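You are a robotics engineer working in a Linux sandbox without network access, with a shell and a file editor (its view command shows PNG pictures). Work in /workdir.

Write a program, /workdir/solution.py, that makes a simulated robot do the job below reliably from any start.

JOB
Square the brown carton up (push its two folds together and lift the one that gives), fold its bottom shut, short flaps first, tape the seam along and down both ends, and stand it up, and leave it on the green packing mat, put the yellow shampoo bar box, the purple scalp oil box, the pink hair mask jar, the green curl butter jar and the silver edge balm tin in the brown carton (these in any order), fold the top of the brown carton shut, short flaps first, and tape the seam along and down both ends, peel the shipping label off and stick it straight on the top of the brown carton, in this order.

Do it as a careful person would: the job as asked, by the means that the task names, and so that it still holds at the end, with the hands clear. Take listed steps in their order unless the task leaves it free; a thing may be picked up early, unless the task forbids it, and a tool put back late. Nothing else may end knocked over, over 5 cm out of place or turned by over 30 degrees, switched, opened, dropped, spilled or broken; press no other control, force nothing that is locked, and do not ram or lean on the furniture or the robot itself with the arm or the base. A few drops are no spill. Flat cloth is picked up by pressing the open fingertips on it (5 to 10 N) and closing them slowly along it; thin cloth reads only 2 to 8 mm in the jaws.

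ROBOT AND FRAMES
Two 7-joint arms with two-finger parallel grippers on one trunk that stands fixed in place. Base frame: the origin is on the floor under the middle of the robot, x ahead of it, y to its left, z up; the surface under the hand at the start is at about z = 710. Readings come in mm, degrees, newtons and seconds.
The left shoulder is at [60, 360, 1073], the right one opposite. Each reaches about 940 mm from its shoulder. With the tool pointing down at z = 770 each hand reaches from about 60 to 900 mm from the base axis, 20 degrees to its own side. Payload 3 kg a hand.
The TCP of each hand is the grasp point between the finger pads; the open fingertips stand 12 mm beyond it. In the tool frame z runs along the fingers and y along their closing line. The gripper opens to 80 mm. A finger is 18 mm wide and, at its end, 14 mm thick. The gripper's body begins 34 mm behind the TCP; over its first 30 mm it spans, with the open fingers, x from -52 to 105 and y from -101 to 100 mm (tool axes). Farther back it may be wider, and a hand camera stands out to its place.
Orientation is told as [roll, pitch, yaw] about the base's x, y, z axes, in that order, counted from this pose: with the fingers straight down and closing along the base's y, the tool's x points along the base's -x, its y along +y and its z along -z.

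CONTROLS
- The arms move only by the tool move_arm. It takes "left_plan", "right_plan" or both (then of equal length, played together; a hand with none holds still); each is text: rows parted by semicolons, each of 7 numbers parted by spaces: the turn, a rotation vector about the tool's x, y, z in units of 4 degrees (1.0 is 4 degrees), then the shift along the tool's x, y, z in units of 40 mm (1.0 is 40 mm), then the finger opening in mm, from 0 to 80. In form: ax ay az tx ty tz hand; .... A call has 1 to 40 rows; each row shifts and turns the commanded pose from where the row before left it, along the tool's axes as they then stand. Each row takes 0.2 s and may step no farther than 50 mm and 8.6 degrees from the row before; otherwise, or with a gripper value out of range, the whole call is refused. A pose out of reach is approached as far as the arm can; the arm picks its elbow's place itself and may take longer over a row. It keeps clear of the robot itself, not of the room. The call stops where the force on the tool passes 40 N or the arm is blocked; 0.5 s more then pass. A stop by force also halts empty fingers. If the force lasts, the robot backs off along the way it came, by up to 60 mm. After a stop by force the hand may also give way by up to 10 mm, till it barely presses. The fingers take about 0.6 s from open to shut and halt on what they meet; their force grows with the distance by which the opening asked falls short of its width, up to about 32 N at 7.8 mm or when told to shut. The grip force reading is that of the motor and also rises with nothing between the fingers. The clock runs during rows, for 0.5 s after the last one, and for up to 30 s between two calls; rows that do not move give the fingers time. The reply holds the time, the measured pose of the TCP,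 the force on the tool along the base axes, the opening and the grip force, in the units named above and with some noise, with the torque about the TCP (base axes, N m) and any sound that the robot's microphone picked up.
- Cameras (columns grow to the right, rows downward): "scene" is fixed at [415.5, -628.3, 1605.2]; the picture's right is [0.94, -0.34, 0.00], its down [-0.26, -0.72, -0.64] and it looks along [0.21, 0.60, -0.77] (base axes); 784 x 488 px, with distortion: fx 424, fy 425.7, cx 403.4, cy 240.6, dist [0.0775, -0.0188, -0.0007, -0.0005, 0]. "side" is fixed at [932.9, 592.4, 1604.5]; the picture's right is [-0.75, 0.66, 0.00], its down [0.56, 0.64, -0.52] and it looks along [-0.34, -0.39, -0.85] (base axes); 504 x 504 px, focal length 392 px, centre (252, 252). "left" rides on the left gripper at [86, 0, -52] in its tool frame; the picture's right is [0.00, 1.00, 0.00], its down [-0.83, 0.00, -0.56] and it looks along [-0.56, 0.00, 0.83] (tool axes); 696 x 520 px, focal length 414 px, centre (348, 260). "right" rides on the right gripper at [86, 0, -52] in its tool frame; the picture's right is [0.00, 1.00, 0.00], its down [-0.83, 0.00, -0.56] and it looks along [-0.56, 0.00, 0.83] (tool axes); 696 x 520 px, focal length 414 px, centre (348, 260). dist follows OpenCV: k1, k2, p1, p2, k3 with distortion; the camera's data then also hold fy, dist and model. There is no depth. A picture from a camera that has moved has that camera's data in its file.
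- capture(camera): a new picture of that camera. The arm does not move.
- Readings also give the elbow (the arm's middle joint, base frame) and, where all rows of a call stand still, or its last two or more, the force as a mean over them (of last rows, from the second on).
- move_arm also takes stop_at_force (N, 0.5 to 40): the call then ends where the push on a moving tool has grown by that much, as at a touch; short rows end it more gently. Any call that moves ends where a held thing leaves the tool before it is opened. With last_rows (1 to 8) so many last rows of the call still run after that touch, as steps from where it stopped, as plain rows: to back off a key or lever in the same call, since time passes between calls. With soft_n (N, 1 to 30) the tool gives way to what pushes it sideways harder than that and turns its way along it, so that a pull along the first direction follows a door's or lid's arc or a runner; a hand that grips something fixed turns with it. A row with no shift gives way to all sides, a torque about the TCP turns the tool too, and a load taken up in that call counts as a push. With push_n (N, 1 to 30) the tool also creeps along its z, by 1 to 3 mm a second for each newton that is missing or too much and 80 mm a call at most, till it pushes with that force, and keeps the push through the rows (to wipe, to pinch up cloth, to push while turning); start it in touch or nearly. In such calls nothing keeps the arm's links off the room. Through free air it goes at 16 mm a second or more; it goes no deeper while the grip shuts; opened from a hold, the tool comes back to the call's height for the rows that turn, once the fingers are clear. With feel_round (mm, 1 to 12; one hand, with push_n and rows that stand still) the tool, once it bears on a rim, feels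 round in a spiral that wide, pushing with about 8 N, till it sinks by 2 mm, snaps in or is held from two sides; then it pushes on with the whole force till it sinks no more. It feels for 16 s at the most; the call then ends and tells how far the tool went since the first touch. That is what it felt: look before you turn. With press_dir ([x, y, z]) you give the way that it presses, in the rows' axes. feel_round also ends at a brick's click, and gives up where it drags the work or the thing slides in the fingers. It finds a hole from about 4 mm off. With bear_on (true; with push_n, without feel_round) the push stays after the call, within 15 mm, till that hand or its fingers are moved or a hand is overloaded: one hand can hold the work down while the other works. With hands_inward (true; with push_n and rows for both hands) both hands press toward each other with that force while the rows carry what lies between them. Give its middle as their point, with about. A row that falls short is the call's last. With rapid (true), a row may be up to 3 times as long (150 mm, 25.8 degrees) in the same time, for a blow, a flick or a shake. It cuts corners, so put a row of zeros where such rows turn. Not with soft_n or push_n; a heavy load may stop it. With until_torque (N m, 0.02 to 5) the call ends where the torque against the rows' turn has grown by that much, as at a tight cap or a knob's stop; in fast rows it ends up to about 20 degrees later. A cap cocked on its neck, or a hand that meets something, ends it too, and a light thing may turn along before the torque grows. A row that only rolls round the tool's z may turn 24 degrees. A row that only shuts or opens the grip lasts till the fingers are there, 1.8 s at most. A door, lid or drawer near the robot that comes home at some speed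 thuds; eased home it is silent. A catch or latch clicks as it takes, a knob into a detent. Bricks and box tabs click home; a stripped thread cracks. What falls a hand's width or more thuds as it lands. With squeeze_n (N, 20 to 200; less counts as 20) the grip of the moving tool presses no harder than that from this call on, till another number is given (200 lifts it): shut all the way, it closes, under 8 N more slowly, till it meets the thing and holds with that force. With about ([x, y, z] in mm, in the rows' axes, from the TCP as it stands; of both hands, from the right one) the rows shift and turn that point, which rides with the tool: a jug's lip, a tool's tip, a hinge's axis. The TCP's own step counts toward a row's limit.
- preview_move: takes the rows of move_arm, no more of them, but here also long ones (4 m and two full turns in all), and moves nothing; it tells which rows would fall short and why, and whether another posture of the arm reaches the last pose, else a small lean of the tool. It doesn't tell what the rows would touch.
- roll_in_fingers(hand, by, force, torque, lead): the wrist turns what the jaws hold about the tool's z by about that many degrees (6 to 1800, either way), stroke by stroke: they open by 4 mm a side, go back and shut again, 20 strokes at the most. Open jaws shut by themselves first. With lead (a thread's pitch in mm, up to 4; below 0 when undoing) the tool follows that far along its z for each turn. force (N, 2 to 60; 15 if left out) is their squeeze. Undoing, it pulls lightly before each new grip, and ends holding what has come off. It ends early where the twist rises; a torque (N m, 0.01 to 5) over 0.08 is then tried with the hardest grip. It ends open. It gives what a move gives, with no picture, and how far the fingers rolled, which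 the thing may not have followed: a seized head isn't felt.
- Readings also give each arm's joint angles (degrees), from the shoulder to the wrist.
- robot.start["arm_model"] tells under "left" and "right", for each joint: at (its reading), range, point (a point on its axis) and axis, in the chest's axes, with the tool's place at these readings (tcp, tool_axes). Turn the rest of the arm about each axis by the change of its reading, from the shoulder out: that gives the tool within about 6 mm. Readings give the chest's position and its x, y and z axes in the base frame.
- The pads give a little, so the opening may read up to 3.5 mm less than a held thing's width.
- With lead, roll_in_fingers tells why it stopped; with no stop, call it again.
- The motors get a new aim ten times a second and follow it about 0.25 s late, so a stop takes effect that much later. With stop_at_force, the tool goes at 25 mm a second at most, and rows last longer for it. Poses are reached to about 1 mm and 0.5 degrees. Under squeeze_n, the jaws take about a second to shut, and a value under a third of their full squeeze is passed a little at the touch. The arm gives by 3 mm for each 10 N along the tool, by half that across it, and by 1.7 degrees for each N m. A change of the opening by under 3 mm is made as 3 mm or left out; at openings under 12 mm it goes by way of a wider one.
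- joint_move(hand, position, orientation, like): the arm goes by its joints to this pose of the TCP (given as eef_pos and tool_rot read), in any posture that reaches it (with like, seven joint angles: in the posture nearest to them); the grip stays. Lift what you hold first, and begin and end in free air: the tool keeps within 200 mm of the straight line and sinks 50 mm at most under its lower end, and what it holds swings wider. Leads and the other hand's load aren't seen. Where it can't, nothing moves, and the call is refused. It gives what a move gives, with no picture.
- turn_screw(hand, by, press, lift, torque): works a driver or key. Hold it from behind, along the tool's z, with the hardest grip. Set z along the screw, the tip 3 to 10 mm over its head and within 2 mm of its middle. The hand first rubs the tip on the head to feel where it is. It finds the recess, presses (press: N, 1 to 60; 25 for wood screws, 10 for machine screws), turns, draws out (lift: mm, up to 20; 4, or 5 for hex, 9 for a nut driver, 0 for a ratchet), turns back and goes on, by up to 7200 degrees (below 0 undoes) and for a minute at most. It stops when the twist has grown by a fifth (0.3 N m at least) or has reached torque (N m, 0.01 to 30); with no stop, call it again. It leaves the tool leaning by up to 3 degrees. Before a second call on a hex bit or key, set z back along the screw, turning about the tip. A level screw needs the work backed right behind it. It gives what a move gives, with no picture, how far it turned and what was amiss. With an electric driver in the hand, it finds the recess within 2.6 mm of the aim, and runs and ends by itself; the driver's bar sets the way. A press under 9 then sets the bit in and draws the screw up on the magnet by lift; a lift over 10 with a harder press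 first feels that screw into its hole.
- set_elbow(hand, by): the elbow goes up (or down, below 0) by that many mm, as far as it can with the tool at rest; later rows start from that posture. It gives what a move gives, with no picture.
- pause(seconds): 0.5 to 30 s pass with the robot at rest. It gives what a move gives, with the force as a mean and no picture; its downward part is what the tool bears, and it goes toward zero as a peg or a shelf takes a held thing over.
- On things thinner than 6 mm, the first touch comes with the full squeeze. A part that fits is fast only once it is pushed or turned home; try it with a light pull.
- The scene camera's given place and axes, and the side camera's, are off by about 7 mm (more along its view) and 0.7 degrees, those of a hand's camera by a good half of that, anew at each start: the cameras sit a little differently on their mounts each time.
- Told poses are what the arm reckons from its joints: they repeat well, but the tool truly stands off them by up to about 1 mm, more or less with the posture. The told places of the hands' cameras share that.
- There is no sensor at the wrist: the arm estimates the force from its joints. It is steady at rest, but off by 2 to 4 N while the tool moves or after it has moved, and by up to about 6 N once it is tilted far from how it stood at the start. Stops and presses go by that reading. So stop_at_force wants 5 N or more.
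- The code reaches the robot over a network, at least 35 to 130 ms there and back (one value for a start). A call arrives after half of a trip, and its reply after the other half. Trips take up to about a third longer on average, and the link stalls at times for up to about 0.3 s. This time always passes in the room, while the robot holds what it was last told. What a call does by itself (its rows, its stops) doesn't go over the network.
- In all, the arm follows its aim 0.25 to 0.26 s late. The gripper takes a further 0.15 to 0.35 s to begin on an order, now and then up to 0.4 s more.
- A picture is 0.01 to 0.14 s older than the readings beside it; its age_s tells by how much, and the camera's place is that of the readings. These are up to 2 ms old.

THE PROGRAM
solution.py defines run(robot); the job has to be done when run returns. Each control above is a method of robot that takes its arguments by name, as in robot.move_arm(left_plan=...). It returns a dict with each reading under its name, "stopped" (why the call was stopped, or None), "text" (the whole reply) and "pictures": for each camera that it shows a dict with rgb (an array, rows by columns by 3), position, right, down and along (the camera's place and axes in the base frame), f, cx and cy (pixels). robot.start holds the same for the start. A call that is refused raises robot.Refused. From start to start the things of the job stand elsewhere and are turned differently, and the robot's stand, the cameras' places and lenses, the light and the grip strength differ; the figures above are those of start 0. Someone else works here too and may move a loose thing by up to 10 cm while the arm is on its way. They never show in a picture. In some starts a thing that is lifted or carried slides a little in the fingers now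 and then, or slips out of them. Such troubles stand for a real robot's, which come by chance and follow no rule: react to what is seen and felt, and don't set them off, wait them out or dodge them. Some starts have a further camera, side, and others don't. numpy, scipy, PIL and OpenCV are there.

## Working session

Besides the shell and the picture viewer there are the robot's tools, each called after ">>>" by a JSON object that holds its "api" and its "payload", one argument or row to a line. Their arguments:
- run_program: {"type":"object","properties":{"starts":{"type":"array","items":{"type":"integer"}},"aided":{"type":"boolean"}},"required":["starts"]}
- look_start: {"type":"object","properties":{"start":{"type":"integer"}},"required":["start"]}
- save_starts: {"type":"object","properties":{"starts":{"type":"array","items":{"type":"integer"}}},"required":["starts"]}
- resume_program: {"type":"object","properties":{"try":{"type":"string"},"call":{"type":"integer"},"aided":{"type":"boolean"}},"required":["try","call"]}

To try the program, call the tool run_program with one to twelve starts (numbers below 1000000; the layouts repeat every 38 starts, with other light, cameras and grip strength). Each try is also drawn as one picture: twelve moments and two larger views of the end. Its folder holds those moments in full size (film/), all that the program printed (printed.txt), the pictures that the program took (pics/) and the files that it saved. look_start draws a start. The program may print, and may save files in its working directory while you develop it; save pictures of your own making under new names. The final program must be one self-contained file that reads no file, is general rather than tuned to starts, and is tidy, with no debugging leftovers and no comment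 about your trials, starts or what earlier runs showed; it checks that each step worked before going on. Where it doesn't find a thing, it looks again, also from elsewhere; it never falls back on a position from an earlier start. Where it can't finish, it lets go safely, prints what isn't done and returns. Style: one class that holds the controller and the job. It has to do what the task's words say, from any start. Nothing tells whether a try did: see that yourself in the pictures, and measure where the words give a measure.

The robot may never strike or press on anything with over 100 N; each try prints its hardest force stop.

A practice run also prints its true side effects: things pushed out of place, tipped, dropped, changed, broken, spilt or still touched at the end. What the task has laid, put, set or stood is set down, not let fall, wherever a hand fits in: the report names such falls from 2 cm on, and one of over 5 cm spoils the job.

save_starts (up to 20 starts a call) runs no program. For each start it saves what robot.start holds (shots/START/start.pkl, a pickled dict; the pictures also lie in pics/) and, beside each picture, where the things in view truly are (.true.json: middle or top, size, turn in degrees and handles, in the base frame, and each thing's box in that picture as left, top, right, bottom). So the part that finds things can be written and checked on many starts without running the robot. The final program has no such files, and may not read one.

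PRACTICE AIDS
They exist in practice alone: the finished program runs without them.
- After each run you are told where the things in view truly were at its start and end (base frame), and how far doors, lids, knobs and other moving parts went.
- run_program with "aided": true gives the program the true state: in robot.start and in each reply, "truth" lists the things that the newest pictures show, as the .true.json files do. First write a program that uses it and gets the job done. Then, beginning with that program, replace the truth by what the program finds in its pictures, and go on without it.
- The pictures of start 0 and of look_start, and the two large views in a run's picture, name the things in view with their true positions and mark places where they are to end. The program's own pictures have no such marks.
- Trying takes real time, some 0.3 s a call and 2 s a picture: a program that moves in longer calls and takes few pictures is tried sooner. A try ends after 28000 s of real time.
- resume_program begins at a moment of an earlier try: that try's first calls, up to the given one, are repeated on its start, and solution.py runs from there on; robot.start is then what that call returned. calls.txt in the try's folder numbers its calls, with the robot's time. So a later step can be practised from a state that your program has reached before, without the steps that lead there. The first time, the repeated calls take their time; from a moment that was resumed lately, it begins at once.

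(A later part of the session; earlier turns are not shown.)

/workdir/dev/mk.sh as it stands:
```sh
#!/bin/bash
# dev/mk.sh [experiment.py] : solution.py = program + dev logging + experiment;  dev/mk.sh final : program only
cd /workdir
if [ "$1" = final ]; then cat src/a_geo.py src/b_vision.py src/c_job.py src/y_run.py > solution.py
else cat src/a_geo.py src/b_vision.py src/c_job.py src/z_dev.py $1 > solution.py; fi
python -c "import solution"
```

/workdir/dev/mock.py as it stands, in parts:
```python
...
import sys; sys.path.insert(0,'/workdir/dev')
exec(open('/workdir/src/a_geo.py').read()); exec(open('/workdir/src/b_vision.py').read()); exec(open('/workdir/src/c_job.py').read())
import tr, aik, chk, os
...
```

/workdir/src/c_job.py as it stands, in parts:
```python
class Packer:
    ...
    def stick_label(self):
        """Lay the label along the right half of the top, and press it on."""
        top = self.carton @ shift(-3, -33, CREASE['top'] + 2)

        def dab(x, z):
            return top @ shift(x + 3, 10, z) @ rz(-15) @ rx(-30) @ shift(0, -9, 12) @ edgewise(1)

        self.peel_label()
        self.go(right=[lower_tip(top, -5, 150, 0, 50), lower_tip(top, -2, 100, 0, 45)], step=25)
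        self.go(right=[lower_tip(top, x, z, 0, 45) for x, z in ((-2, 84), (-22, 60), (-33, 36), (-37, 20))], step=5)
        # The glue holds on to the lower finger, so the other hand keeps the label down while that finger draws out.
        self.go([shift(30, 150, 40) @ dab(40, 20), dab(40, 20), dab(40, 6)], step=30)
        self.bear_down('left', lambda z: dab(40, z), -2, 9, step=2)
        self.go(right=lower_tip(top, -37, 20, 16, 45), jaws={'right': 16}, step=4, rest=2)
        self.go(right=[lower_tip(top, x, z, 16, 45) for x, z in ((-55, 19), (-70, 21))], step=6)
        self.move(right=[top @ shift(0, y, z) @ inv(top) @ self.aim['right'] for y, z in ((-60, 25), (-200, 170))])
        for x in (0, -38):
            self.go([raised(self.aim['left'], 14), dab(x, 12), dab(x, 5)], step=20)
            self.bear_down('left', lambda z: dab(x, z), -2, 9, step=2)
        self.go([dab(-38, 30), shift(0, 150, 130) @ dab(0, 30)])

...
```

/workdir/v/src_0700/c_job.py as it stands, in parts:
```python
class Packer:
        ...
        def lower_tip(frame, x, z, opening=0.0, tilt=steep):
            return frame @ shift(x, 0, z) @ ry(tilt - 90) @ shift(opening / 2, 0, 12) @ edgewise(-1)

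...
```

>>> {"api": "run_program", "payload": {
  "starts": [28,27,22,34,18,33],
  "aided": true
}}

```text
start 28: the program ran to its end; ended at 59 s after 35 calls; force stops 0; side effects: pk label is still touched; picture: runs/081_start28/film.png
truly, at the start (base frame, mm): brown carton middle [624.0, 121.0, 714.0], turned -99.0 degrees; green packing mat top [660.0, 55.0, 712.0], turned -90.0 degrees; yellow shampoo bar box middle [743.0, 443.0, 725.0], turned -3.0 degrees; brown carton inside top [580.0, 128.0, 790.0], turned -99.0 degrees; purple scalp oil box middle [681.0, 324.0, 727.0], turned 159.0 degrees; pink hair mask jar middle [469.0, 297.0, 731.0], turned 44.0 degrees; green curl butter jar middle [538.0, 427.0, 731.0], turned 76.0 degrees; silver edge balm tin middle [459.0, 169.0, 724.0], turned -141.0 degrees; shipping label middle [479.0, -404.0, 785.0], turned -94.0 degrees; brown carton right wall middle [595.0, -57.0, 716.0], turned to 2.0 degrees (shut 90.0, open 0.0); brown carton right bottom flap middle [511.0, -43.0, 716.0], turned to -0.0 degrees (shut 90.0, open 0.0); brown carton back wall middle [600.0, -27.0, 723.0], turned to 178.0 degrees (shut 90.0, open 0.0); brown carton back bottom flap middle [512.0, -12.0, 723.0], turned to 0.0 degrees (shut 90.0, open 0.0); brown carton right top flap middle [679.0, -70.0, 716.0], turned to -0.0 degrees (shut 90.0, open 0.0); brown carton back top flap middle [688.0, -41.0, 723.0], turned to 0.0 degrees (shut 90.0, open 0.0); red tape gun middle [669.0, -239.0, 739.0], turned 0.0 degrees
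truly, at the end (base frame, mm): brown carton middle [624.0, 121.0, 714.0], turned -99.0 degrees; green packing mat top [660.0, 55.0, 712.0], turned -90.0 degrees; yellow shampoo bar box middle [743.0, 443.0, 725.0], turned -3.0 degrees; brown carton inside top [580.0, 128.0, 790.0], turned -99.0 degrees; purple scalp oil box middle [681.0, 324.0, 727.0], turned 159.0 degrees; pink hair mask jar middle [469.0, 297.0, 731.0], turned 44.0 degrees; green curl butter jar middle [538.0, 427.0, 731.0], turned 76.0 degrees; silver edge balm tin middle [459.0, 169.0, 724.0], turned -141.0 degrees; shipping label middle [643.0, -54.0, 931.0], turned -90.0 degrees; brown carton back wall middle [600.0, -27.0, 723.0], turned to 178.0 degrees (shut 90.0, open 0.0); brown carton right wall middle [595.0, -57.0, 716.0], turned to 2.0 degrees (shut 90.0, open 0.0); brown carton back top flap middle [688.0, -41.0, 723.0], turned to 0.0 degrees (shut 90.0, open 0.0); brown carton right top flap middle [679.0, -70.0, 716.0], turned to -0.0 degrees (shut 90.0, open 0.0); brown carton back bottom flap middle [512.0, -12.0, 723.0], turned to 0.0 degrees (shut 90.0, open 0.0); brown carton right bottom flap middle [511.0, -43.0, 716.0], turned to -0.0 degrees (shut 90.0, open 0.0); red tape gun middle [669.0, -239.0, 739.0], turned 0.0 degrees
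truly, parts that move: brown carton right wall turns from 90 (shut) to 0 (open) degrees: 2 at the start, 2 to 2 on the way, 2 at the end; brown carton right bottom flap turns from 90 (shut) to 0 (open) degrees: -0 at the start, -0 to -0 on the way, -0 at the end; brown carton back wall turns from 90 (shut) to 0 (open) degrees: 178 at the start, 178 to 178 on the way, 178 at the end; brown carton back bottom flap turns from 90 (shut) to 0 (open) degrees: 0 at the start, 0 to 0 on the way, 0 at the end; brown carton right top flap turns from 90 (shut) to 0 (open) degrees: -0 at the start, -0 to -0 on the way, -0 at the end; brown carton back top flap turns from 90 (shut) to 0 (open) degrees: 0 at the start, 0 to 0 on the way, 0 at the end; brown carton left bottom flap turns from 90 (shut) to 0 (open) degrees: 0 at the start, 0 to 0 on the way, 0 at the end; brown carton front bottom flap turns from 90 (shut) to 0 (open) degrees: 0 at the start, 0 to 0 on the way, 0 at the end
q [-51.5, -27.5, 54.2, 160.0, 52.3, 24.7, -128.8]
rel [28,-1,-44] -90.0 59 0.3

start 27: the program ran to its end; ended at 48 s after 29 calls; force stops 0; side effects: pk label is still touched; picture: runs/081_start27/film.png
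truly, at the start (base frame, mm): brown carton middle [644.0, 168.0, 714.0], turned -92.0 degrees; green packing mat top [660.0, 155.0, 712.0], turned -90.0 degrees; yellow shampoo bar box middle [501.0, 569.0, 725.0], turned 0.0 degrees; brown carton inside top [600.0, 170.0, 790.0], turned -92.0 degrees; purple scalp oil box middle [795.0, 533.0, 727.0], turned -126.0 degrees; pink hair mask jar middle [468.0, 83.0, 731.0], turned 42.0 degrees; green curl butter jar middle [440.0, 397.0, 731.0], turned 169.0 degrees; silver edge balm tin middle [681.0, 483.0, 724.0], turned 90.0 degrees; shipping label middle [592.0, -295.0, 785.0], turned -95.0 degrees; brown carton back bottom flap middle [551.0, 21.0, 723.0], turned to 0.0 degrees (shut 90.0, open 0.0); brown carton right bottom flap middle [554.0, -9.0, 716.0], turned to -0.0 degrees (shut 90.0, open 0.0); brown carton back wall middle [640.0, 19.0, 723.0], turned to 178.0 degrees (shut 90.0, open 0.0); brown carton right wall middle [639.0, -12.0, 716.0], turned to 2.0 degrees (shut 90.0, open 0.0); brown carton front bottom flap middle [556.0, 171.0, 714.0], turned to 0.0 degrees (shut 90.0, open 0.0); brown carton left bottom flap middle [561.0, 201.0, 720.0], turned to 0.0 degrees (shut 90.0, open 0.0); brown carton back top flap middle [728.0, 16.0, 723.0], turned to 0.0 degrees (shut 90.0, open 0.0)
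truly, at the end (base frame, mm): brown carton middle [644.0, 168.0, 714.0], turned -92.0 degrees; green packing mat top [660.0, 155.0, 712.0], turned -90.0 degrees; yellow shampoo bar box middle [501.0, 569.0, 725.0], turned 0.0 degrees; brown carton inside top [600.0, 170.0, 790.0], turned -92.0 degrees; purple scalp oil box middle [795.0, 533.0, 727.0], turned -126.0 degrees; pink hair mask jar middle [468.0, 83.0, 731.0], turned 42.0 degrees; green curl butter jar middle [440.0, 397.0, 731.0], turned 169.0 degrees; silver edge balm tin middle [681.0, 483.0, 724.0], turned 90.0 degrees; shipping label middle [644.0, -55.0, 932.0], turned -90.0 degrees; brown carton right wall middle [639.0, -12.0, 716.0], turned to 2.0 degrees (shut 90.0, open 0.0); brown carton back wall middle [640.0, 19.0, 723.0], turned to 178.0 degrees (shut 90.0, open 0.0); brown carton right bottom flap middle [554.0, -9.0, 716.0], turned to -0.0 degrees (shut 90.0, open 0.0); brown carton back bottom flap middle [551.0, 21.0, 723.0], turned to 0.0 degrees (shut 90.0, open 0.0); red tape gun middle [698.0, -148.0, 739.0], turned -2.0 degrees; brown carton right top flap middle [724.0, -14.0, 716.0], turned to -0.0 degrees (shut 90.0, open 0.0); brown carton back top flap middle [728.0, 16.0, 723.0], turned to 0.0 degrees (shut 90.0, open 0.0)
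truly, parts that move: brown carton back bottom flap turns from 90 (shut) to 0 (open) degrees: 0 at the start, 0 to 0 on the way, 0 at the end; brown carton right bottom flap turns from 90 (shut) to 0 (open) degrees: -0 at the start, -0 to -0 on the way, -0 at the end; brown carton back wall turns from 90 (shut) to 0 (open) degrees: 178 at the start, 178 to 178 on the way, 178 at the end; brown carton right wall turns from 90 (shut) to 0 (open) degrees: 2 at the start, 2 to 2 on the way, 2 at the end; brown carton front bottom flap turns from 90 (shut) to 0 (open) degrees: 0 at the start, 0 to 0 on the way, 0 at the end; brown carton left bottom flap turns from 90 (shut) to 0 (open) degrees: 0 at the start, 0 to 0 on the way, 0 at the end; brown carton back top flap turns from 90 (shut) to 0 (open) degrees: 0 at the start, 0 to 0 on the way, 0 at the end; brown carton left wall turns from 90 (shut) to 0 (open) degrees: 2 at the start, 2 to 2 on the way, 2 at the end
q [-3.8, 0.3, 10.6, 142.3, -13.0, 18.4, -66.5]
rel [28,-2,-44] -90.0 59 0.4

start 22: the program ran to its end; ended at 55 s after 31 calls; force stops 0; side effects: pk label is still touched; picture: runs/081_start22/film.png
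truly, at the start (base frame, mm): brown carton middle [641.0, 58.0, 714.0], turned -90.0 degrees; green packing mat top [610.0, 5.0, 712.0], turned -90.0 degrees; yellow shampoo bar box middle [849.0, 314.0, 725.0], turned -22.0 degrees; brown carton inside top [597.0, 59.0, 790.0], turned -90.0 degrees; purple scalp oil box middle [734.0, 372.0, 727.0], turned -137.0 degrees; pink hair mask jar middle [342.0, 191.0, 731.0], turned -144.0 degrees; green curl butter jar middle [493.0, 421.0, 731.0], turned 4.0 degrees; silver edge balm tin middle [655.0, 256.0, 724.0], turned -68.0 degrees; shipping label middle [545.0, -449.0, 785.0], turned -74.0 degrees; brown carton back bottom flap middle [551.0, -91.0, 723.0], turned to 0.0 degrees (shut 90.0, open 0.0); brown carton right bottom flap middle [555.0, -121.0, 716.0], turned to -0.0 degrees (shut 90.0, open 0.0); brown carton front bottom flap middle [552.0, 59.0, 714.0], turned to 0.0 degrees (shut 90.0, open 0.0); brown carton back wall middle [640.0, -91.0, 723.0], turned to 178.0 degrees (shut 90.0, open 0.0); brown carton left bottom flap middle [557.0, 89.0, 720.0], turned to 0.0 degrees (shut 90.0, open 0.0); brown carton left wall middle [641.0, 89.0, 720.0], turned to 2.0 degrees (shut 90.0, open 0.0); brown carton left top flap middle [726.0, 88.0, 720.0], turned to 0.0 degrees (shut 90.0, open 0.0)
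truly, at the end (base frame, mm): brown carton middle [641.0, 58.0, 714.0], turned -90.0 degrees; green packing mat top [610.0, 5.0, 712.0], turned -90.0 degrees; yellow shampoo bar box middle [849.0, 314.0, 725.0], turned -22.0 degrees; brown carton inside top [597.0, 59.0, 790.0], turned -90.0 degrees; purple scalp oil box middle [734.0, 372.0, 727.0], turned -137.0 degrees; pink hair mask jar middle [342.0, 191.0, 731.0], turned -144.0 degrees; green curl butter jar middle [493.0, 421.0, 731.0], turned 4.0 degrees; silver edge balm tin middle [655.0, 256.0, 724.0], turned -68.0 degrees; shipping label middle [644.0, -48.0, 931.0], turned -90.0 degrees; brown carton back wall middle [640.0, -91.0, 723.0], turned to 178.0 degrees (shut 90.0, open 0.0); brown carton back bottom flap middle [551.0, -91.0, 723.0], turned to 0.0 degrees (shut 90.0, open 0.0); brown carton right bottom flap middle [555.0, -121.0, 716.0], turned to -0.0 degrees (shut 90.0, open 0.0); brown carton back top flap middle [729.0, -92.0, 723.0], turned to 0.0 degrees (shut 90.0, open 0.0); brown carton right top flap middle [725.0, -122.0, 716.0], turned to -0.0 degrees (shut 90.0, open 0.0); brown carton front bottom flap middle [552.0, 59.0, 714.0], turned to 0.0 degrees (shut 90.0, open 0.0); brown carton left wall middle [641.0, 89.0, 720.0], turned to 2.0 degrees (shut 90.0, open 0.0)
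truly, parts that move: brown carton back bottom flap turns from 90 (shut) to 0 (open) degrees: 0 at the start, 0 to 0 on the way, 0 at the end; brown carton right bottom flap turns from 90 (shut) to 0 (open) degrees: -0 at the start, -0 to -0 on the way, -0 at the end; brown carton front bottom flap turns from 90 (shut) to 0 (open) degrees: 0 at the start, 0 to 0 on the way, 0 at the end; brown carton back wall turns from 90 (shut) to 0 (open) degrees: 178 at the start, 178 to 178 on the way, 178 at the end; brown carton left bottom flap turns from 90 (shut) to 0 (open) degrees: 0 at the start, 0 to 0 on the way, 0 at the end; brown carton left wall turns from 90 (shut) to 0 (open) degrees: 2 at the start, 2 to 2 on the way, 2 at the end; brown carton left top flap turns from 90 (shut) to 0 (open) degrees: 0 at the start, 0 to 0 on the way, 0 at the end; brown carton right wall turns from 90 (shut) to 0 (open) degrees: 2 at the start, 2 to 2 on the way, 2 at the end
q [16.8, -6.6, -28.1, 148.8, 17.8, 20.0, -133.7]
rel [29,4,-46] -90.0 59 0.4

start 34: the program ran to its end; ended at 55 s after 33 calls; force stops 0; side effects: pk label is still touched; picture: runs/081_start34/film.png
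truly, at the start (base frame, mm): brown carton middle [643.0, 117.0, 714.0], turned -89.0 degrees; green packing mat top [610.0, 55.0, 712.0], turned -90.0 degrees; yellow shampoo bar box middle [551.0, 345.0, 725.0], turned -137.0 degrees; brown carton inside top [599.0, 116.0, 790.0], turned -89.0 degrees; purple scalp oil box middle [834.0, 363.0, 727.0], turned -17.0 degrees; pink hair mask jar middle [523.0, 436.0, 731.0], turned 158.0 degrees; green curl butter jar middle [678.0, 366.0, 731.0], turned 60.0 degrees; silver edge balm tin middle [391.0, 177.0, 724.0], turned -86.0 degrees; shipping label middle [476.0, -404.0, 785.0], turned -78.0 degrees; brown carton back wall middle [646.0, -33.0, 723.0], turned to 178.0 degrees (shut 90.0, open 0.0); brown carton back bottom flap middle [557.0, -34.0, 723.0], turned to 0.0 degrees (shut 90.0, open 0.0); red tape gun middle [582.0, -247.0, 739.0], turned -1.0 degrees; brown carton back top flap middle [734.0, -32.0, 723.0], turned to 0.0 degrees (shut 90.0, open 0.0); brown carton front bottom flap middle [554.0, 115.0, 714.0], turned to 0.0 degrees (shut 90.0, open 0.0); brown carton left wall middle [643.0, 147.0, 720.0], turned to 2.0 degrees (shut 90.0, open 0.0); brown carton front top flap middle [732.0, 118.0, 714.0], turned to 0.0 degrees (shut 90.0, open 0.0)
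truly, at the end (base frame, mm): brown carton middle [643.0, 117.0, 714.0], turned -89.0 degrees; green packing mat top [610.0, 55.0, 712.0], turned -90.0 degrees; yellow shampoo bar box middle [551.0, 345.0, 725.0], turned -137.0 degrees; brown carton inside top [599.0, 116.0, 790.0], turned -89.0 degrees; purple scalp oil box middle [834.0, 363.0, 727.0], turned -17.0 degrees; pink hair mask jar middle [523.0, 436.0, 731.0], turned 158.0 degrees; green curl butter jar middle [678.0, 366.0, 731.0], turned 60.0 degrees; silver edge balm tin middle [391.0, 177.0, 724.0], turned -86.0 degrees; shipping label middle [643.0, -55.0, 933.0], turned -90.0 degrees; brown carton back wall middle [646.0, -33.0, 723.0], turned to 178.0 degrees (shut 90.0, open 0.0); brown carton back bottom flap middle [557.0, -34.0, 723.0], turned to 0.0 degrees (shut 90.0, open 0.0); brown carton back top flap middle [734.0, -32.0, 723.0], turned to 0.0 degrees (shut 90.0, open 0.0); red tape gun middle [582.0, -247.0, 739.0], turned -1.0 degrees; brown carton front bottom flap middle [554.0, 115.0, 714.0], turned to 0.0 degrees (shut 90.0, open 0.0); brown carton left wall middle [643.0, 147.0, 720.0], turned to 2.0 degrees (shut 90.0, open 0.0); brown carton left bottom flap middle [558.0, 146.0, 720.0], turned to 0.0 degrees (shut 90.0, open 0.0)
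truly, parts that move: brown carton back wall turns from 90 (shut) to 0 (open) degrees: 178 at the start, 178 to 178 on the way, 178 at the end; brown carton back bottom flap turns from 90 (shut) to 0 (open) degrees: 0 at the start, 0 to 0 on the way, 0 at the end; brown carton back top flap turns from 90 (shut) to 0 (open) degrees: 0 at the start, 0 to 0 on the way, 0 at the end; brown carton front bottom flap turns from 90 (shut) to 0 (open) degrees: 0 at the start, 0 to 0 on the way, 0 at the end; brown carton left wall turns from 90 (shut) to 0 (open) degrees: 2 at the start, 2 to 2 on the way, 2 at the end; brown carton front top flap turns from 90 (shut) to 0 (open) degrees: 0 at the start, 0 to 0 on the way, 0 at the end; brown carton left bottom flap turns from 90 (shut) to 0 (open) degrees: 0 at the start, 0 to 0 on the way, 0 at the end; brown carton right bottom flap turns from 90 (shut) to 0 (open) degrees: -0 at the start, -0 to -0 on the way, -0 at the end
q [20.6, -21.1, -31.5, 162.9, -11.0, 17.1, -103.1]
rel [28,-3,-44] -90.0 59 0.2

start 18: the program ran to its end; ended at 53 s after 31 calls; force stops 0; side effects: pk label is still touched; picture: runs/081_start18/film.png
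truly, at the start (base frame, mm): brown carton middle [674.0, 55.0, 714.0], turned 152.0 degrees; green packing mat top [660.0, 55.0, 712.0], turned -90.0 degrees; yellow shampoo bar box middle [584.0, 443.0, 725.0], turned -124.0 degrees; brown carton inside top [694.0, 94.0, 790.0], turned 152.0 degrees; purple scalp oil box middle [856.0, 410.0, 727.0], turned -179.0 degrees; pink hair mask jar middle [417.0, 226.0, 731.0], turned 50.0 degrees; green curl butter jar middle [657.0, 329.0, 731.0], turned -59.0 degrees; silver edge balm tin middle [750.0, 466.0, 724.0], turned 180.0 degrees; shipping label middle [735.0, -401.0, 785.0], turned -105.0 degrees; brown carton right bottom flap middle [554.0, 214.0, 716.0], turned to -0.0 degrees (shut 90.0, open 0.0); red tape gun middle [683.0, -226.0, 739.0], turned 1.0 degrees; brown carton left top flap middle [661.0, -34.0, 720.0], turned to 0.0 degrees (shut 90.0, open 0.0); brown carton back bottom flap middle [582.0, 203.0, 723.0], turned to 0.0 degrees (shut 90.0, open 0.0); brown carton front top flap middle [632.0, -24.0, 714.0], turned to 0.0 degrees (shut 90.0, open 0.0); brown carton right wall middle [514.0, 139.0, 716.0], turned to 2.0 degrees (shut 90.0, open 0.0); brown carton back wall middle [541.0, 125.0, 723.0], turned to 178.0 degrees (shut 90.0, open 0.0)
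truly, at the end (base frame, mm): brown carton middle [674.0, 55.0, 714.0], turned 152.0 degrees; green packing mat top [660.0, 55.0, 712.0], turned -90.0 degrees; yellow shampoo bar box middle [584.0, 443.0, 725.0], turned -124.0 degrees; brown carton inside top [694.0, 94.0, 790.0], turned 152.0 degrees; purple scalp oil box middle [856.0, 410.0, 727.0], turned -179.0 degrees; pink hair mask jar middle [417.0, 226.0, 731.0], turned 50.0 degrees; green curl butter jar middle [657.0, 329.0, 731.0], turned -59.0 degrees; silver edge balm tin middle [750.0, 466.0, 724.0], turned 180.0 degrees; shipping label middle [644.0, -53.0, 932.0], turned -91.0 degrees; brown carton left top flap middle [661.0, -34.0, 720.0], turned to 0.0 degrees (shut 90.0, open 0.0); brown carton front top flap middle [632.0, -24.0, 714.0], turned to 0.0 degrees (shut 90.0, open 0.0); brown carton left wall middle [700.0, 41.0, 720.0], turned to 2.0 degrees (shut 90.0, open 0.0); brown carton back top flap middle [500.0, 46.0, 723.0], turned to 0.0 degrees (shut 90.0, open 0.0); red tape gun middle [683.0, -226.0, 739.0], turned 1.0 degrees; brown carton back wall middle [541.0, 125.0, 723.0], turned to 178.0 degrees (shut 90.0, open 0.0); brown carton left bottom flap middle [740.0, 116.0, 720.0], turned to 0.0 degrees (shut 90.0, open 0.0)
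truly, parts that move: brown carton right bottom flap turns from 90 (shut) to 0 (open) degrees: -0 at the start, -0 to -0 on the way, -0 at the end; brown carton left top flap turns from 90 (shut) to 0 (open) degrees: 0 at the start, 0 to 0 on the way, 0 at the end; brown carton back bottom flap turns from 90 (shut) to 0 (open) degrees: 0 at the start, 0 to 0 on the way, 0 at the end; brown carton front top flap turns from 90 (shut) to 0 (open) degrees: 0 at the start, 0 to 0 on the way, 0 at the end; brown carton right wall turns from 90 (shut) to 0 (open) degrees: 2 at the start, 2 to 2 on the way, 2 at the end; brown carton back wall turns from 90 (shut) to 0 (open) degrees: 178 at the start, 178 to 178 on the way, 178 at the end; brown carton back top flap turns from 90 (shut) to 0 (open) degrees: 0 at the start, 0 to 0 on the way, 0 at the end; brown carton right top flap turns from 90 (shut) to 0 (open) degrees: -0 at the start, -0 to -0 on the way, -0 at the end
q [-11.1, 21.1, 8.2, 112.6, -14.7, 27.5, -66.7]
rel [28,0,-44] -91.0 59 0.3

start 33: the program ran to its end; ended at 53 s after 32 calls; force stops 0; side effects: pk label is still touched; picture: runs/081_start33/film.png
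truly, at the start (base frame, mm): brown carton middle [477.0, 107.0, 714.0], turned -6.0 degrees; green packing mat top [610.0, 55.0, 712.0], turned -90.0 degrees; yellow shampoo bar box middle [570.0, 358.0, 725.0], turned -139.0 degrees; brown carton inside top [473.0, 62.0, 790.0], turned -6.0 degrees; purple scalp oil box middle [697.0, 382.0, 727.0], turned -116.0 degrees; pink hair mask jar middle [443.0, 322.0, 731.0], turned -14.0 degrees; green curl butter jar middle [604.0, 497.0, 731.0], turned 114.0 degrees; silver edge balm tin middle [510.0, 449.0, 724.0], turned 84.0 degrees; shipping label middle [491.0, -393.0, 785.0], turned -111.0 degrees; brown carton left bottom flap middle [439.0, 25.0, 720.0], turned to 0.0 degrees (shut 90.0, open 0.0); brown carton front bottom flap middle [468.0, 18.0, 714.0], turned to 0.0 degrees (shut 90.0, open 0.0); brown carton left top flap middle [455.0, 194.0, 720.0], turned to 0.0 degrees (shut 90.0, open 0.0); brown carton front top flap middle [485.0, 195.0, 714.0], turned to 0.0 degrees (shut 90.0, open 0.0); brown carton left wall middle [447.0, 109.0, 720.0], turned to 2.0 degrees (shut 90.0, open 0.0); brown carton back top flap middle [635.0, 181.0, 723.0], turned to 0.0 degrees (shut 90.0, open 0.0); brown carton back bottom flap middle [618.0, 4.0, 723.0], turned to 0.0 degrees (shut 90.0, open 0.0)
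truly, at the end (base frame, mm): brown carton middle [477.0, 107.0, 714.0], turned -6.0 degrees; green packing mat top [610.0, 55.0, 712.0], turned -90.0 degrees; yellow shampoo bar box middle [570.0, 358.0, 725.0], turned -139.0 degrees; brown carton inside top [473.0, 62.0, 790.0], turned -6.0 degrees; purple scalp oil box middle [697.0, 382.0, 727.0], turned -116.0 degrees; pink hair mask jar middle [443.0, 322.0, 731.0], turned -14.0 degrees; green curl butter jar middle [604.0, 497.0, 731.0], turned 114.0 degrees; silver edge balm tin middle [510.0, 449.0, 724.0], turned 84.0 degrees; shipping label middle [644.0, -56.0, 932.0], turned -90.0 degrees; brown carton back bottom flap middle [618.0, 4.0, 723.0], turned to 0.0 degrees (shut 90.0, open 0.0); brown carton right bottom flap middle [648.0, 5.0, 716.0], turned to -0.0 degrees (shut 90.0, open 0.0); brown carton back wall middle [626.0, 92.0, 723.0], turned to 178.0 degrees (shut 90.0, open 0.0); brown carton front bottom flap middle [468.0, 18.0, 714.0], turned to 0.0 degrees (shut 90.0, open 0.0); red tape gun middle [686.0, -238.0, 739.0], turned -1.0 degrees; brown carton left bottom flap middle [439.0, 25.0, 720.0], turned to 0.0 degrees (shut 90.0, open 0.0); carton leaflet middle [881.0, 84.0, 843.0], turned -89.0 degrees
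truly, parts that move: brown carton left bottom flap turns from 90 (shut) to 0 (open) degrees: 0 at the start, 0 to 0 on the way, 0 at the end; brown carton front bottom flap turns from 90 (shut) to 0 (open) degrees: 0 at the start, 0 to 0 on the way, 0 at the end; brown carton left top flap turns from 90 (shut) to 0 (open) degrees: 0 at the start, 0 to 0 on the way, 0 at the end; brown carton front top flap turns from 90 (shut) to 0 (open) degrees: 0 at the start, 0 to 0 on the way, 0 at the end; brown carton left wall turns from 90 (shut) to 0 (open) degrees: 2 at the start, 2 to 2 on the way, 2 at the end; brown carton back top flap turns from 90 (shut) to 0 (open) degrees: 0 at the start, 0 to 0 on the way, 0 at the end; brown carton back bottom flap turns from 90 (shut) to 0 (open) degrees: 0 at the start, 0 to 0 on the way, 0 at the end; brown carton back wall turns from 90 (shut) to 0 (open) degrees: 178 at the start, 178 to 178 on the way, 178 at the end
q [-4.2, -15.6, -1.1, 160.0, -19.6, 17.2, -56.4]
rel [28,-2,-44] -90.0 59 0.3
```

```bash
cd /workdir; python - <<'EOF'
p='src/c_job.py'; s=open(p).read()
def rep(a,b,n=1):
    global s
    assert s.count(a)==n,(a,s.count(a))
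    s=s.replace(a,b)
rep("[lower_tip(top, -5, 150, 0, 50), lower_tip(top, -2, 100, 0, 45)]","[lower_tip(top, 0, 150, 0, 50), lower_tip(top, 4, 98, 0, 45)]")
rep("((-2, 84), (-22, 60), (-33, 36), (-37, 20))","((4, 80), (-16, 56), (-27, 34), (-31, 20))")
rep("lower_tip(top, -37, 20, 16, 45)","lower_tip(top, -31, 20, 16, 45)")
open(p,'w').write(s)
EOF
dev/mk.sh; M=7 timeout 500 python dev/mock.py 1 11 28 2>&1 | tail -20 | cut -c1-200
```

```text
Traceback (most recent call last):
  File "/workdir/dev/mock.py", line 97, in <module>
    out,t,mat=check(k)
              ~~~~~^^^
  File "/workdir/dev/mock.py", line 69, in check
    with contextlib.redirect_stdout(io.StringIO()): m.run()
                                                    ~~~~~^^
  File "<string>", line 953, in run
  File "<string>", line 917, in stand_up
  File "<string>", line 164, in until
  File "<string>", line 424, in erect
  File "/workdir/dev/mock.py", line 46, in align_flat
    def align_flat(s): s.next=FLAT; super().align_flat()
                                    ~~~~~~~~~~~~~~~~~~^^
  File "<string>", line 345, in align_flat
  File "<string>", line 259, in settle_flat
  File "<string>", line 216, in off_mat
  File "<string>", line 32, in colour
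AttributeError: 'NoneType' object has no attribute 'warmth'
```

```bash
cd /workdir; sed -n 1,100p dev/mock.py | cut -c1-220
```

```text
"""kinematic mock: python dev/mock.py starts..."""
import sys; sys.path.insert(0,'/workdir/dev')
exec(open('/workdir/src/a_geo.py').read()); exec(open('/workdir/src/b_vision.py').read()); exec(open('/workdir/src/c_job.py').read())
import tr, aik, chk, os
MARGIN=float(os.environ.get("M",3))
NAMES = {'silver tin': 'silver edge balm tin', 'yellow box': 'yellow shampoo bar box', 'pink jar': 'pink hair mask jar', 'purple box': 'purple scalp oil box', 'green jar': 'green curl butter jar'}
def stack():
    f=sys._getframe(2); n=[]
    while f: n.append((f.f_code.co_name,f.f_lineno)); f=f.f_back
    return [x for x in n if x[0] not in ('move','go','pair','roll','<lambda>','wait','note','lift','move_arm','<genexpr>','<listcomp>','opening','force','moment','step_back','unwind','travel','look_from','look_down','hol
class Rob:
    class Refused(Exception): pass
    def __init__(s,k):
        s.start=tr.start(k); s.T={}; s.rows=[]; s.t=0; s.op={h:80 for h in HANDS}
        for h in HANDS:
            r,p,y=s.start[h+'_tool_rot']; s.T[h]=shift(*s.start[h+'_eef_pos'])@rz(y)@ry(p)@rx(r)@DOWN
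    def reply(s):
        d={'text':'','stopped':None,'time_s':s.t}
        for h in HANDS:
            d[h+'_eef_pos']=s.T[h][:3,3].tolist(); d[h+'_tool_rot']=Rotation.from_matrix((s.T[h]@DOWN)[:3,:3]).as_euler('xyz',degrees=True).tolist()
            d[h+'_force']=[0,0,0]; d[h+'_moment']=[0,0,0]; d[h+'_opening']=s.op[h]; d[h+'_joint angles']=[0]*7
        return d
    def move_arm(s,left_plan=None,right_plan=None,**o):
        P={h:[np.array(r.split(),float) for r in p.split(';')] for h,p in zip(HANDS,(left_plan,right_plan)) if p}
        n={len(p) for p in P.values()}; assert len(n)==1; n=n.pop(); assert n<=40
        st=stack(); tag='%s:%d'%(st[0][0],st[0][1])+('<'+st[1][0] if st[0][0] in('see_carton','seek','put_down','swivel','pinch_longs','bear_down','set_down') else '')
        for i in range(n):
            for h,p in P.items():
                r=p[i]; assert norm(r[:3])*4<=8.6 and norm(r[3:6])*40<=50 and 0<=r[6]<=80,(tag,r)
                D=shift(*r[3:6]*40); D[:3,:3]=Rotation.from_rotvec(np.radians(r[:3]*4)).as_matrix(); s.T[h]=s.T[h]@D; s.op[h]=r[6]
            s.rows.append((tag,dict(s.T),dict(s.op),set(P)))
        s.t+=0.2*n+0.6
        return s.reply()
    def pause(s,seconds): s.t+=seconds; return s.reply()
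class Mock(Packer):
    def __init__(s,rob,k):
        super().__init__(rob); s.tr=d=tr.things(k); G=globals(); mat=np.array(d['green packing mat']['top'][:2]); c=d.get('brown carton')
        C=on_mat(*(np.array(c['centre'][:2])+rz(c['yaw'])[:2,0]*75),c['yaw']+90) if c else on_mat(*mat,10); s.next=None; s.moved={}
        t=d['shipping label']; L=shift(*t['centre'][:2],785)@rz(t['yaw']+90); t=d.get('red tape gun',{'centre':[mat[0]-40,mat[1]-295],'yaw':0}); Gn=shift(*t['centre'][:2],739)@rz(t['yaw'])
        def good(v,n,m,*a):
            t=d[NAMES[n]]; T=s.moved.get(n,shift(*t['centre'][:2],TABLE+GOODS[n][2])@rz(t['yaw'])); return float(norm(T[:2,3]-m)<300),T,GOODS[n]
        G.update(find_mat=lambda v:mat,find_flat=lambda v,m:(1.3,C),find_gun=lambda v,m:(1,Gn),find_label=lambda v,m:(1,L),find_good=good,flat_marks=lambda v,T:0,
                 fit_carton=lambda v,m,sh,st:(0.01+0.01*(s.next is not None and sh!=s.next),st[0],0),flutes=lambda *a:1,tape_shows=lambda v,f,p:np.ones(len(p),bool),fit_label=lambda v,T:(np.ones(4),T))
    def picture(s,h): return None
    def tune_cameras(s,v): pass
    def align_flat(s): s.next=FLAT; super().align_flat()
    def square_up(s): super().square_up(); s.next=LYING
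    def stand_bottom_up(s): super().stand_bottom_up(); s.next=TUBE
    def set_nearer(s,n,*a): super().set_nearer(n,*a); s.moved[n]=s.goods[n]
    def pick(s,n): s.cur=n; return super().pick(n)
    def draw_clear(s): raise
    def opening(s,h):
        n=[x[0] for x in stack()]
        if s.jaws[h]>0: return s.jaws[h]
        if 'load' in n: return GOODS[s.cur][1]-1.5
        return 22 if 'tape_seam' in n else 3
    def force(s,h):
        n=stack()[0][0]
        if n=='bear_down': f=sys._getframe(1); return np.array([0,0,f.f_locals['push'] if 'free' in f.f_locals else 0.])
        return np.array([0,0,14. if n in('align_flat','tape_seam') else 0])
    def note(s,r):
        super().note(r); s.sounds+=['rip','snap']
def armballs(h,T,op,q):
    return np.vstack([chk.world(T,chk.hand_spheres(op)),chk.arm_spheres(h,aik.rd(h,q))])
def check(k,Mock=Mock):
    rob=Rob(k); m=Mock(rob,k); out=[]
    try:
        import io,contextlib
        with contextlib.redirect_stdout(io.StringIO()): m.run()
    except RuntimeError as e: out.append('ERR %s'%e)
    rows=rob.rows; Q={}
    for h in HANDS:
        idx=[i for i,r in enumerate(rows) if h in r[3]]; qs={}; bad={}; prev=None
        for i in idx:
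            A,mg=aik.aik(h,rows[i][1][h],4)
            kk=(np.abs(A[:,0])<110)&(np.abs(A[:,2])<110); A,mg=A[kk],mg[kk]
            if len(A) and prev is not None:
                D=np.abs(A[:,None]-prev[None]); D[:,:,[0,2]]*=0.4; near=D.max(2).min(1)<30
                if near.any(): A,mg=A[near],mg[near]
                else: bad.setdefault(rows[i][0]+' JUMP',0)
            if not len(A): bad[rows[i][0]]=-1; prev=None; continue
            if mg.max()<MARGIN: bad.setdefault(rows[i][0],round(mg.max()))
            prev=A[mg>min(mg.max()-1,2)]; qs[i]=A[(np.minimum(mg,15)-0.1*np.abs(A[:,2])-0.05*np.abs(A[:,4])).argmax()]
        out+=['%s %s=%d'%(h[0],t,v) for t,v in bad.items()]; Q[h]=qs
    cur={}; near={}
    for i,r in enumerate(rows):
        for h in HANDS:
            if i in Q[h]: cur[h]=armballs(h,r[1][h],r[2][h],Q[h][i])
        if len(cur)==2:
            c=chk.ss(cur['left'],cur['right'])
            if c<12: near[r[0]]=min(near.get(r[0],99),c)
    out+=['LR %s=%d'%x for x in near.items()]
    return out,rob.t,m.mat
if __name__=='__main__':
    import collections; agg=collections.OrderedDict()
    for k in map(int,sys.argv[1:]):
        out,t,mat=check(k)
        for o in out: a,_,b=o.partition('='); agg.setdefault(a,[]).append('%d(%s)'%(k,b))
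    print('t',t)
    for a,v in agg.items(): print(a,' '.join(v) if len(v)<14 else '%d x: '%len(v)+' '.join(v[:8]))
```

```bash
cd /workdir; sed -i 's/flat_marks=lambda v,T:0,/flat_marks=lambda v,T:2,settle_flat=lambda v,m,T:T,/' dev/mock.py; M=7 timeout 550 python dev/mock.py 1 11 28 7 8 2>&1 | tail -20 | cut -c1-200
```

```text
t 697.5999999999995
LR fold_longs:498 1(5) 11(5) 28(5) 7(5) 8(5)
LR fold_longs:508 1(5) 11(5) 28(5) 7(5) 8(5)
```

>>> {"api": "run_program", "payload": {
  "starts": [131,132,133,134,136,137,138,139,140,142,143,145],
  "aided": true
}}

```text
start 131: the program ran to its end; ended at 652 s after 370 calls; force stops 0; side effects: none; picture: runs/082_start131/film.png
truly, at the start (base frame, mm): brown carton middle [602.0, -33.0, 714.0], turned -149.0 degrees; green packing mat top [610.0, 5.0, 712.0], turned -90.0 degrees; yellow shampoo bar box middle [841.0, 340.0, 725.0], turned -122.0 degrees; brown carton inside top [580.0, 6.0, 790.0], turned -149.0 degrees; purple scalp oil box middle [710.0, 398.0, 727.0], turned -52.0 degrees; pink hair mask jar middle [496.0, 442.0, 731.0], turned -103.0 degrees; green curl butter jar middle [463.0, 328.0, 731.0], turned 9.0 degrees; silver edge balm tin middle [609.0, 305.0, 724.0], turned -101.0 degrees; shipping label middle [501.0, -436.0, 785.0], turned -104.0 degrees; brown carton back top flap middle [519.0, -186.0, 723.0], turned to 0.0 degrees (shut 90.0, open 0.0); brown carton back wall middle [474.0, -110.0, 723.0], turned to 178.0 degrees (shut 90.0, open 0.0); brown carton back bottom flap middle [428.0, -33.0, 723.0], turned to 0.0 degrees (shut 90.0, open 0.0); red tape gun middle [586.0, -289.0, 739.0], turned 1.0 degrees; brown carton right bottom flap middle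 [404.0, -52.0, 716.0], turned to -0.0 degrees (shut 90.0, open 0.0); brown carton front top flap middle [648.0, -109.0, 714.0], turned to 0.0 degrees (shut 90.0, open 0.0); brown carton left top flap middle [672.0, -90.0, 720.0], turned to 0.0 degrees (shut 90.0, open 0.0)
truly, at the end (base frame, mm): brown carton middle [523.0, -60.0, 764.0], turned 88.0 degrees; green packing mat top [610.0, 5.0, 712.0], turned -90.0 degrees; yellow shampoo bar box middle [608.0, 7.0, 734.0], turned -2.0 degrees; brown carton inside top [599.0, -63.0, 720.0], turned 88.0 degrees; purple scalp oil box middle [607.0, -64.0, 775.0], turned -2.0 degrees; pink hair mask jar middle [609.0, -65.0, 737.0], turned -105.0 degrees; green curl butter jar middle [1041.0, 358.0, 735.0], turned -13.0 degrees; silver edge balm tin middle [606.0, -122.0, 733.0], turned -103.0 degrees; shipping label middle [501.0, -436.0, 785.0], turned -104.0 degrees; brown carton left top flap middle [596.0, -204.0, 816.0], turned to -82.1 degrees (shut 90.0, open 0.0); brown carton right top flap middle [603.0, 85.0, 817.0], turned to -81.3 degrees (shut 90.0, open 0.0); brown carton front top flap middle [515.0, -60.0, 852.0], turned to -12.1 degrees (shut 90.0, open 0.0); brown carton left wall middle [596.0, -166.0, 764.0], turned to 87.4 degrees (shut 90.0, open 0.0); brown carton right wall middle [603.0, 48.0, 764.0], turned to 87.4 degrees (shut 90.0, open 0.0); red tape gun middle [606.0, -299.0, 739.0], turned -5.0 degrees; brown carton back top flap middle [684.0, -59.0, 852.0], turned to -11.8 degrees (shut 90.0, open 0.0)
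truly, parts that move: brown carton back top flap turns from 90 (shut) to 0 (open) degrees: 0 at the start, -34.1 to 3.2 on the way, -11.8 at the end; brown carton back wall turns from 90 (shut) to 0 (open) degrees: 178 at the start, 45 to 178 on the way, 92.6 at the end; brown carton back bottom flap turns from 90 (shut) to 0 (open) degrees: 0 at the start, -1.6 to 90.3 on the way, 90 at the end; brown carton right bottom flap turns from 90 (shut) to 0 (open) degrees: -0 at the start, -0 to 151.1 on the way, 89.8 at the end; brown carton front top flap turns from 90 (shut) to 0 (open) degrees: 0 at the start, -33.4 to 1.6 on the way, -12.1 at the end; brown carton left top flap turns from 90 (shut) to 0 (open) degrees: 0 at the start, -142.3 to 0 on the way, -82.1 at the end; brown carton left bottom flap turns from 90 (shut) to 0 (open) degrees: 0 at the start, 0 to 153.7 on the way, 89.8 at the end; brown carton front bottom flap turns from 90 (shut) to 0 (open) degrees: 0 at the start, -1.3 to 90.3 on the way, 90.1 at the end
507  (stopped in row 6 (left hand): the held thing left the tool; the commande ('load', 1441)
557 the green jar is nowhere to be seen ('see_good', 951)
597 the green jar is nowhere to be seen ('see_good', 951)
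636 the green jar is nowhere to be seen ('see_good', 951)
Stopped, as the green jar is nowhere to be seen. Not done: put the goods in, fold the top, tape the top, stick the label on, leave the carton on the mat.

start 132: the program ran to its end; ended at 520 s after 275 calls; force stops 0; side effects: none; picture: runs/082_start132/film.png
truly, at the start (base frame, mm): brown carton middle [674.0, 55.0, 714.0], turned 152.0 degrees; green packing mat top [660.0, 55.0, 712.0], turned -90.0 degrees; yellow shampoo bar box middle [584.0, 444.0, 725.0], turned -124.0 degrees; brown carton inside top [694.0, 95.0, 790.0], turned 152.0 degrees; purple scalp oil box middle [856.0, 411.0, 727.0], turned -179.0 degrees; pink hair mask jar middle [417.0, 226.0, 731.0], turned 50.0 degrees; green curl butter jar middle [657.0, 329.0, 731.0], turned -59.0 degrees; silver edge balm tin middle [750.0, 467.0, 724.0], turned 180.0 degrees; shipping label middle [735.0, -400.0, 785.0], turned -105.0 degrees; red tape gun middle [683.0, -225.0, 739.0], turned 1.0 degrees; brown carton left top flap middle [661.0, -34.0, 720.0], turned to 0.0 degrees (shut 90.0, open 0.0); brown carton right bottom flap middle [554.0, 214.0, 716.0], turned to -0.0 degrees (shut 90.0, open 0.0); brown carton back bottom flap middle [582.0, 204.0, 723.0], turned to 0.0 degrees (shut 90.0, open 0.0); brown carton front top flap middle [632.0, -23.0, 714.0], turned to 0.0 degrees (shut 90.0, open 0.0); brown carton left wall middle [700.0, 41.0, 720.0], turned to 2.0 degrees (shut 90.0, open 0.0); brown carton back top flap middle [499.0, 46.0, 723.0], turned to 0.0 degrees (shut 90.0, open 0.0)
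truly, at the end (base frame, mm): brown carton middle [648.0, -100.0, 838.0], turned 3.0 degrees; green packing mat top [660.0, 55.0, 712.0], turned -90.0 degrees; yellow shampoo bar box middle [584.0, 444.0, 725.0], turned -124.0 degrees; brown carton inside top [645.0, -23.0, 883.0], turned 3.0 degrees; purple scalp oil box middle [856.0, 411.0, 727.0], turned -179.0 degrees; pink hair mask jar middle [417.0, 226.0, 731.0], turned 50.0 degrees; green curl butter jar middle [657.0, 329.0, 731.0], turned -59.0 degrees; silver edge balm tin middle [750.0, 467.0, 724.0], turned 180.0 degrees; shipping label middle [735.0, -400.0, 785.0], turned -105.0 degrees; brown carton front bottom flap middle [647.0, -61.0, 889.0], turned to 90.3 degrees (shut 90.0, open 0.0); brown carton back bottom flap middle [650.0, 16.0, 889.0], turned to 90.3 degrees (shut 90.0, open 0.0); brown carton back wall middle [648.0, 54.0, 838.0], turned to 92.6 degrees (shut 90.0, open 0.0); brown carton left bottom flap middle [580.0, -27.0, 885.0], turned to 90.4 degrees (shut 90.0, open 0.0); brown carton right bottom flap middle [717.0, -18.0, 885.0], turned to 90.0 degrees (shut 90.0, open 0.0); brown carton left wall middle [541.0, -27.0, 838.0], turned to 87.4 degrees (shut 90.0, open 0.0); red tape gun middle [686.0, -225.0, 739.0], turned 1.0 degrees
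truly, parts that move: brown carton left top flap turns from 90 (shut) to 0 (open) degrees: 0 at the start, -0.1 to 0.3 on the way, -0.1 at the end; brown carton right bottom flap turns from 90 (shut) to 0 (open) degrees: -0 at the start, -0.1 to 148.9 on the way, 90 at the end; brown carton back bottom flap turns from 90 (shut) to 0 (open) degrees: 0 at the start, -2.1 to 90.4 on the way, 90.3 at the end; brown carton front top flap turns from 90 (shut) to 0 (open) degrees: 0 at the start, 0 to 1.6 on the way, 0.5 at the end; brown carton left wall turns from 90 (shut) to 0 (open) degrees: 2 at the start, 2 to 135 on the way, 87.4 at the end; brown carton back top flap turns from 90 (shut) to 0 (open) degrees: 0 at the start, 0 to 0.6 on the way, 0.4 at the end; brown carton back wall turns from 90 (shut) to 0 (open) degrees: 178 at the start, 45 to 178 on the way, 92.6 at the end; brown carton right wall turns from 90 (shut) to 0 (open) degrees: 2 at the start, 2 to 135 on the way, 87.4 at the end
290 undone tape_seam
404 undone tape_seam
518 undone tape_seam
Stopped, as it did not come out as it should. Not done: tape the bottom, stand the carton up, put the goods in, fold the top, tape the top, stick the label on, leave the carton on the mat.

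start 133: the program ran to its end; ended at 823 s after 417 calls; force stops 0; side effects: none; picture: runs/082_start133/film.png
truly, at the start (base frame, mm): brown carton middle [507.0, -6.0, 715.0], turned 167.0 degrees; green packing mat top [610.0, 5.0, 712.0], turned -90.0 degrees; yellow shampoo bar box middle [378.0, 316.0, 725.0], turned -56.0 degrees; brown carton inside top [515.0, 38.0, 792.0], turned 167.0 degrees; purple scalp oil box middle [740.0, 249.0, 727.0], turned -177.0 degrees; pink hair mask jar middle [724.0, 319.0, 731.0], turned -160.0 degrees; green curl butter jar middle [542.0, 348.0, 731.0], turned 83.0 degrees; silver edge balm tin middle [830.0, 312.0, 724.0], turned -94.0 degrees; shipping label middle [624.0, -432.0, 785.0], turned -89.0 degrees; red tape gun middle [628.0, -290.0, 739.0], turned 0.0 degrees; brown carton left top flap middle [516.0, -95.0, 723.0], turned to 0.0 degrees (shut 90.0, open 0.0); brown carton front top flap middle [486.0, -92.0, 715.0], turned to 0.1 degrees (shut 90.0, open 0.0); brown carton left wall middle [536.0, -13.0, 723.0], turned to 2.0 degrees (shut 90.0, open 0.0); brown carton front bottom flap middle [527.0, 81.0, 716.0], turned to 0.3 degrees (shut 90.0, open 0.0); brown carton left bottom flap middle [556.0, 70.0, 723.0], turned to 0.0 degrees (shut 90.0, open 0.0); brown carton back bottom flap middle [381.0, 116.0, 720.0], turned to 0.0 degrees (shut 90.0, open 0.0)
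truly, at the end (base frame, mm): brown carton middle [615.0, -134.0, 764.0], turned -180.0 degrees; green packing mat top [610.0, 5.0, 712.0], turned -90.0 degrees; yellow shampoo bar box middle [545.0, -49.0, 734.0], turned 90.0 degrees; brown carton inside top [615.0, -57.0, 720.0], turned -180.0 degrees; purple scalp oil box middle [619.0, -51.0, 774.0], turned -92.0 degrees; pink hair mask jar middle [617.0, -49.0, 736.0], turned -9.0 degrees; green curl butter jar middle [549.0, -50.0, 770.0], turned 174.0 degrees; silver edge balm tin middle [676.0, -46.0, 733.0], turned 133.0 degrees; shipping label middle [615.0, -90.0, 817.0], turned -89.0 degrees; brown carton front top flap middle [615.0, -96.0, 815.0], turned to 90.3 degrees (shut 90.0, open 0.0); brown carton back top flap middle [608.0, -19.0, 815.0], turned to 90.1 degrees (shut 90.0, open 0.0); red tape gun middle [630.0, -296.0, 739.0], turned -1.0 degrees; brown carton back wall middle [608.0, 19.0, 764.0], turned to 92.4 degrees (shut 90.0, open 0.0); brown carton right top flap middle [543.0, -57.0, 811.0], turned to 90.0 degrees (shut 90.0, open 0.0); label feeder middle [650.0, -431.0, 747.0], turned -89.0 degrees; brown carton left top flap middle [680.0, -58.0, 811.0], turned to 90.0 degrees (shut 90.0, open 0.0)
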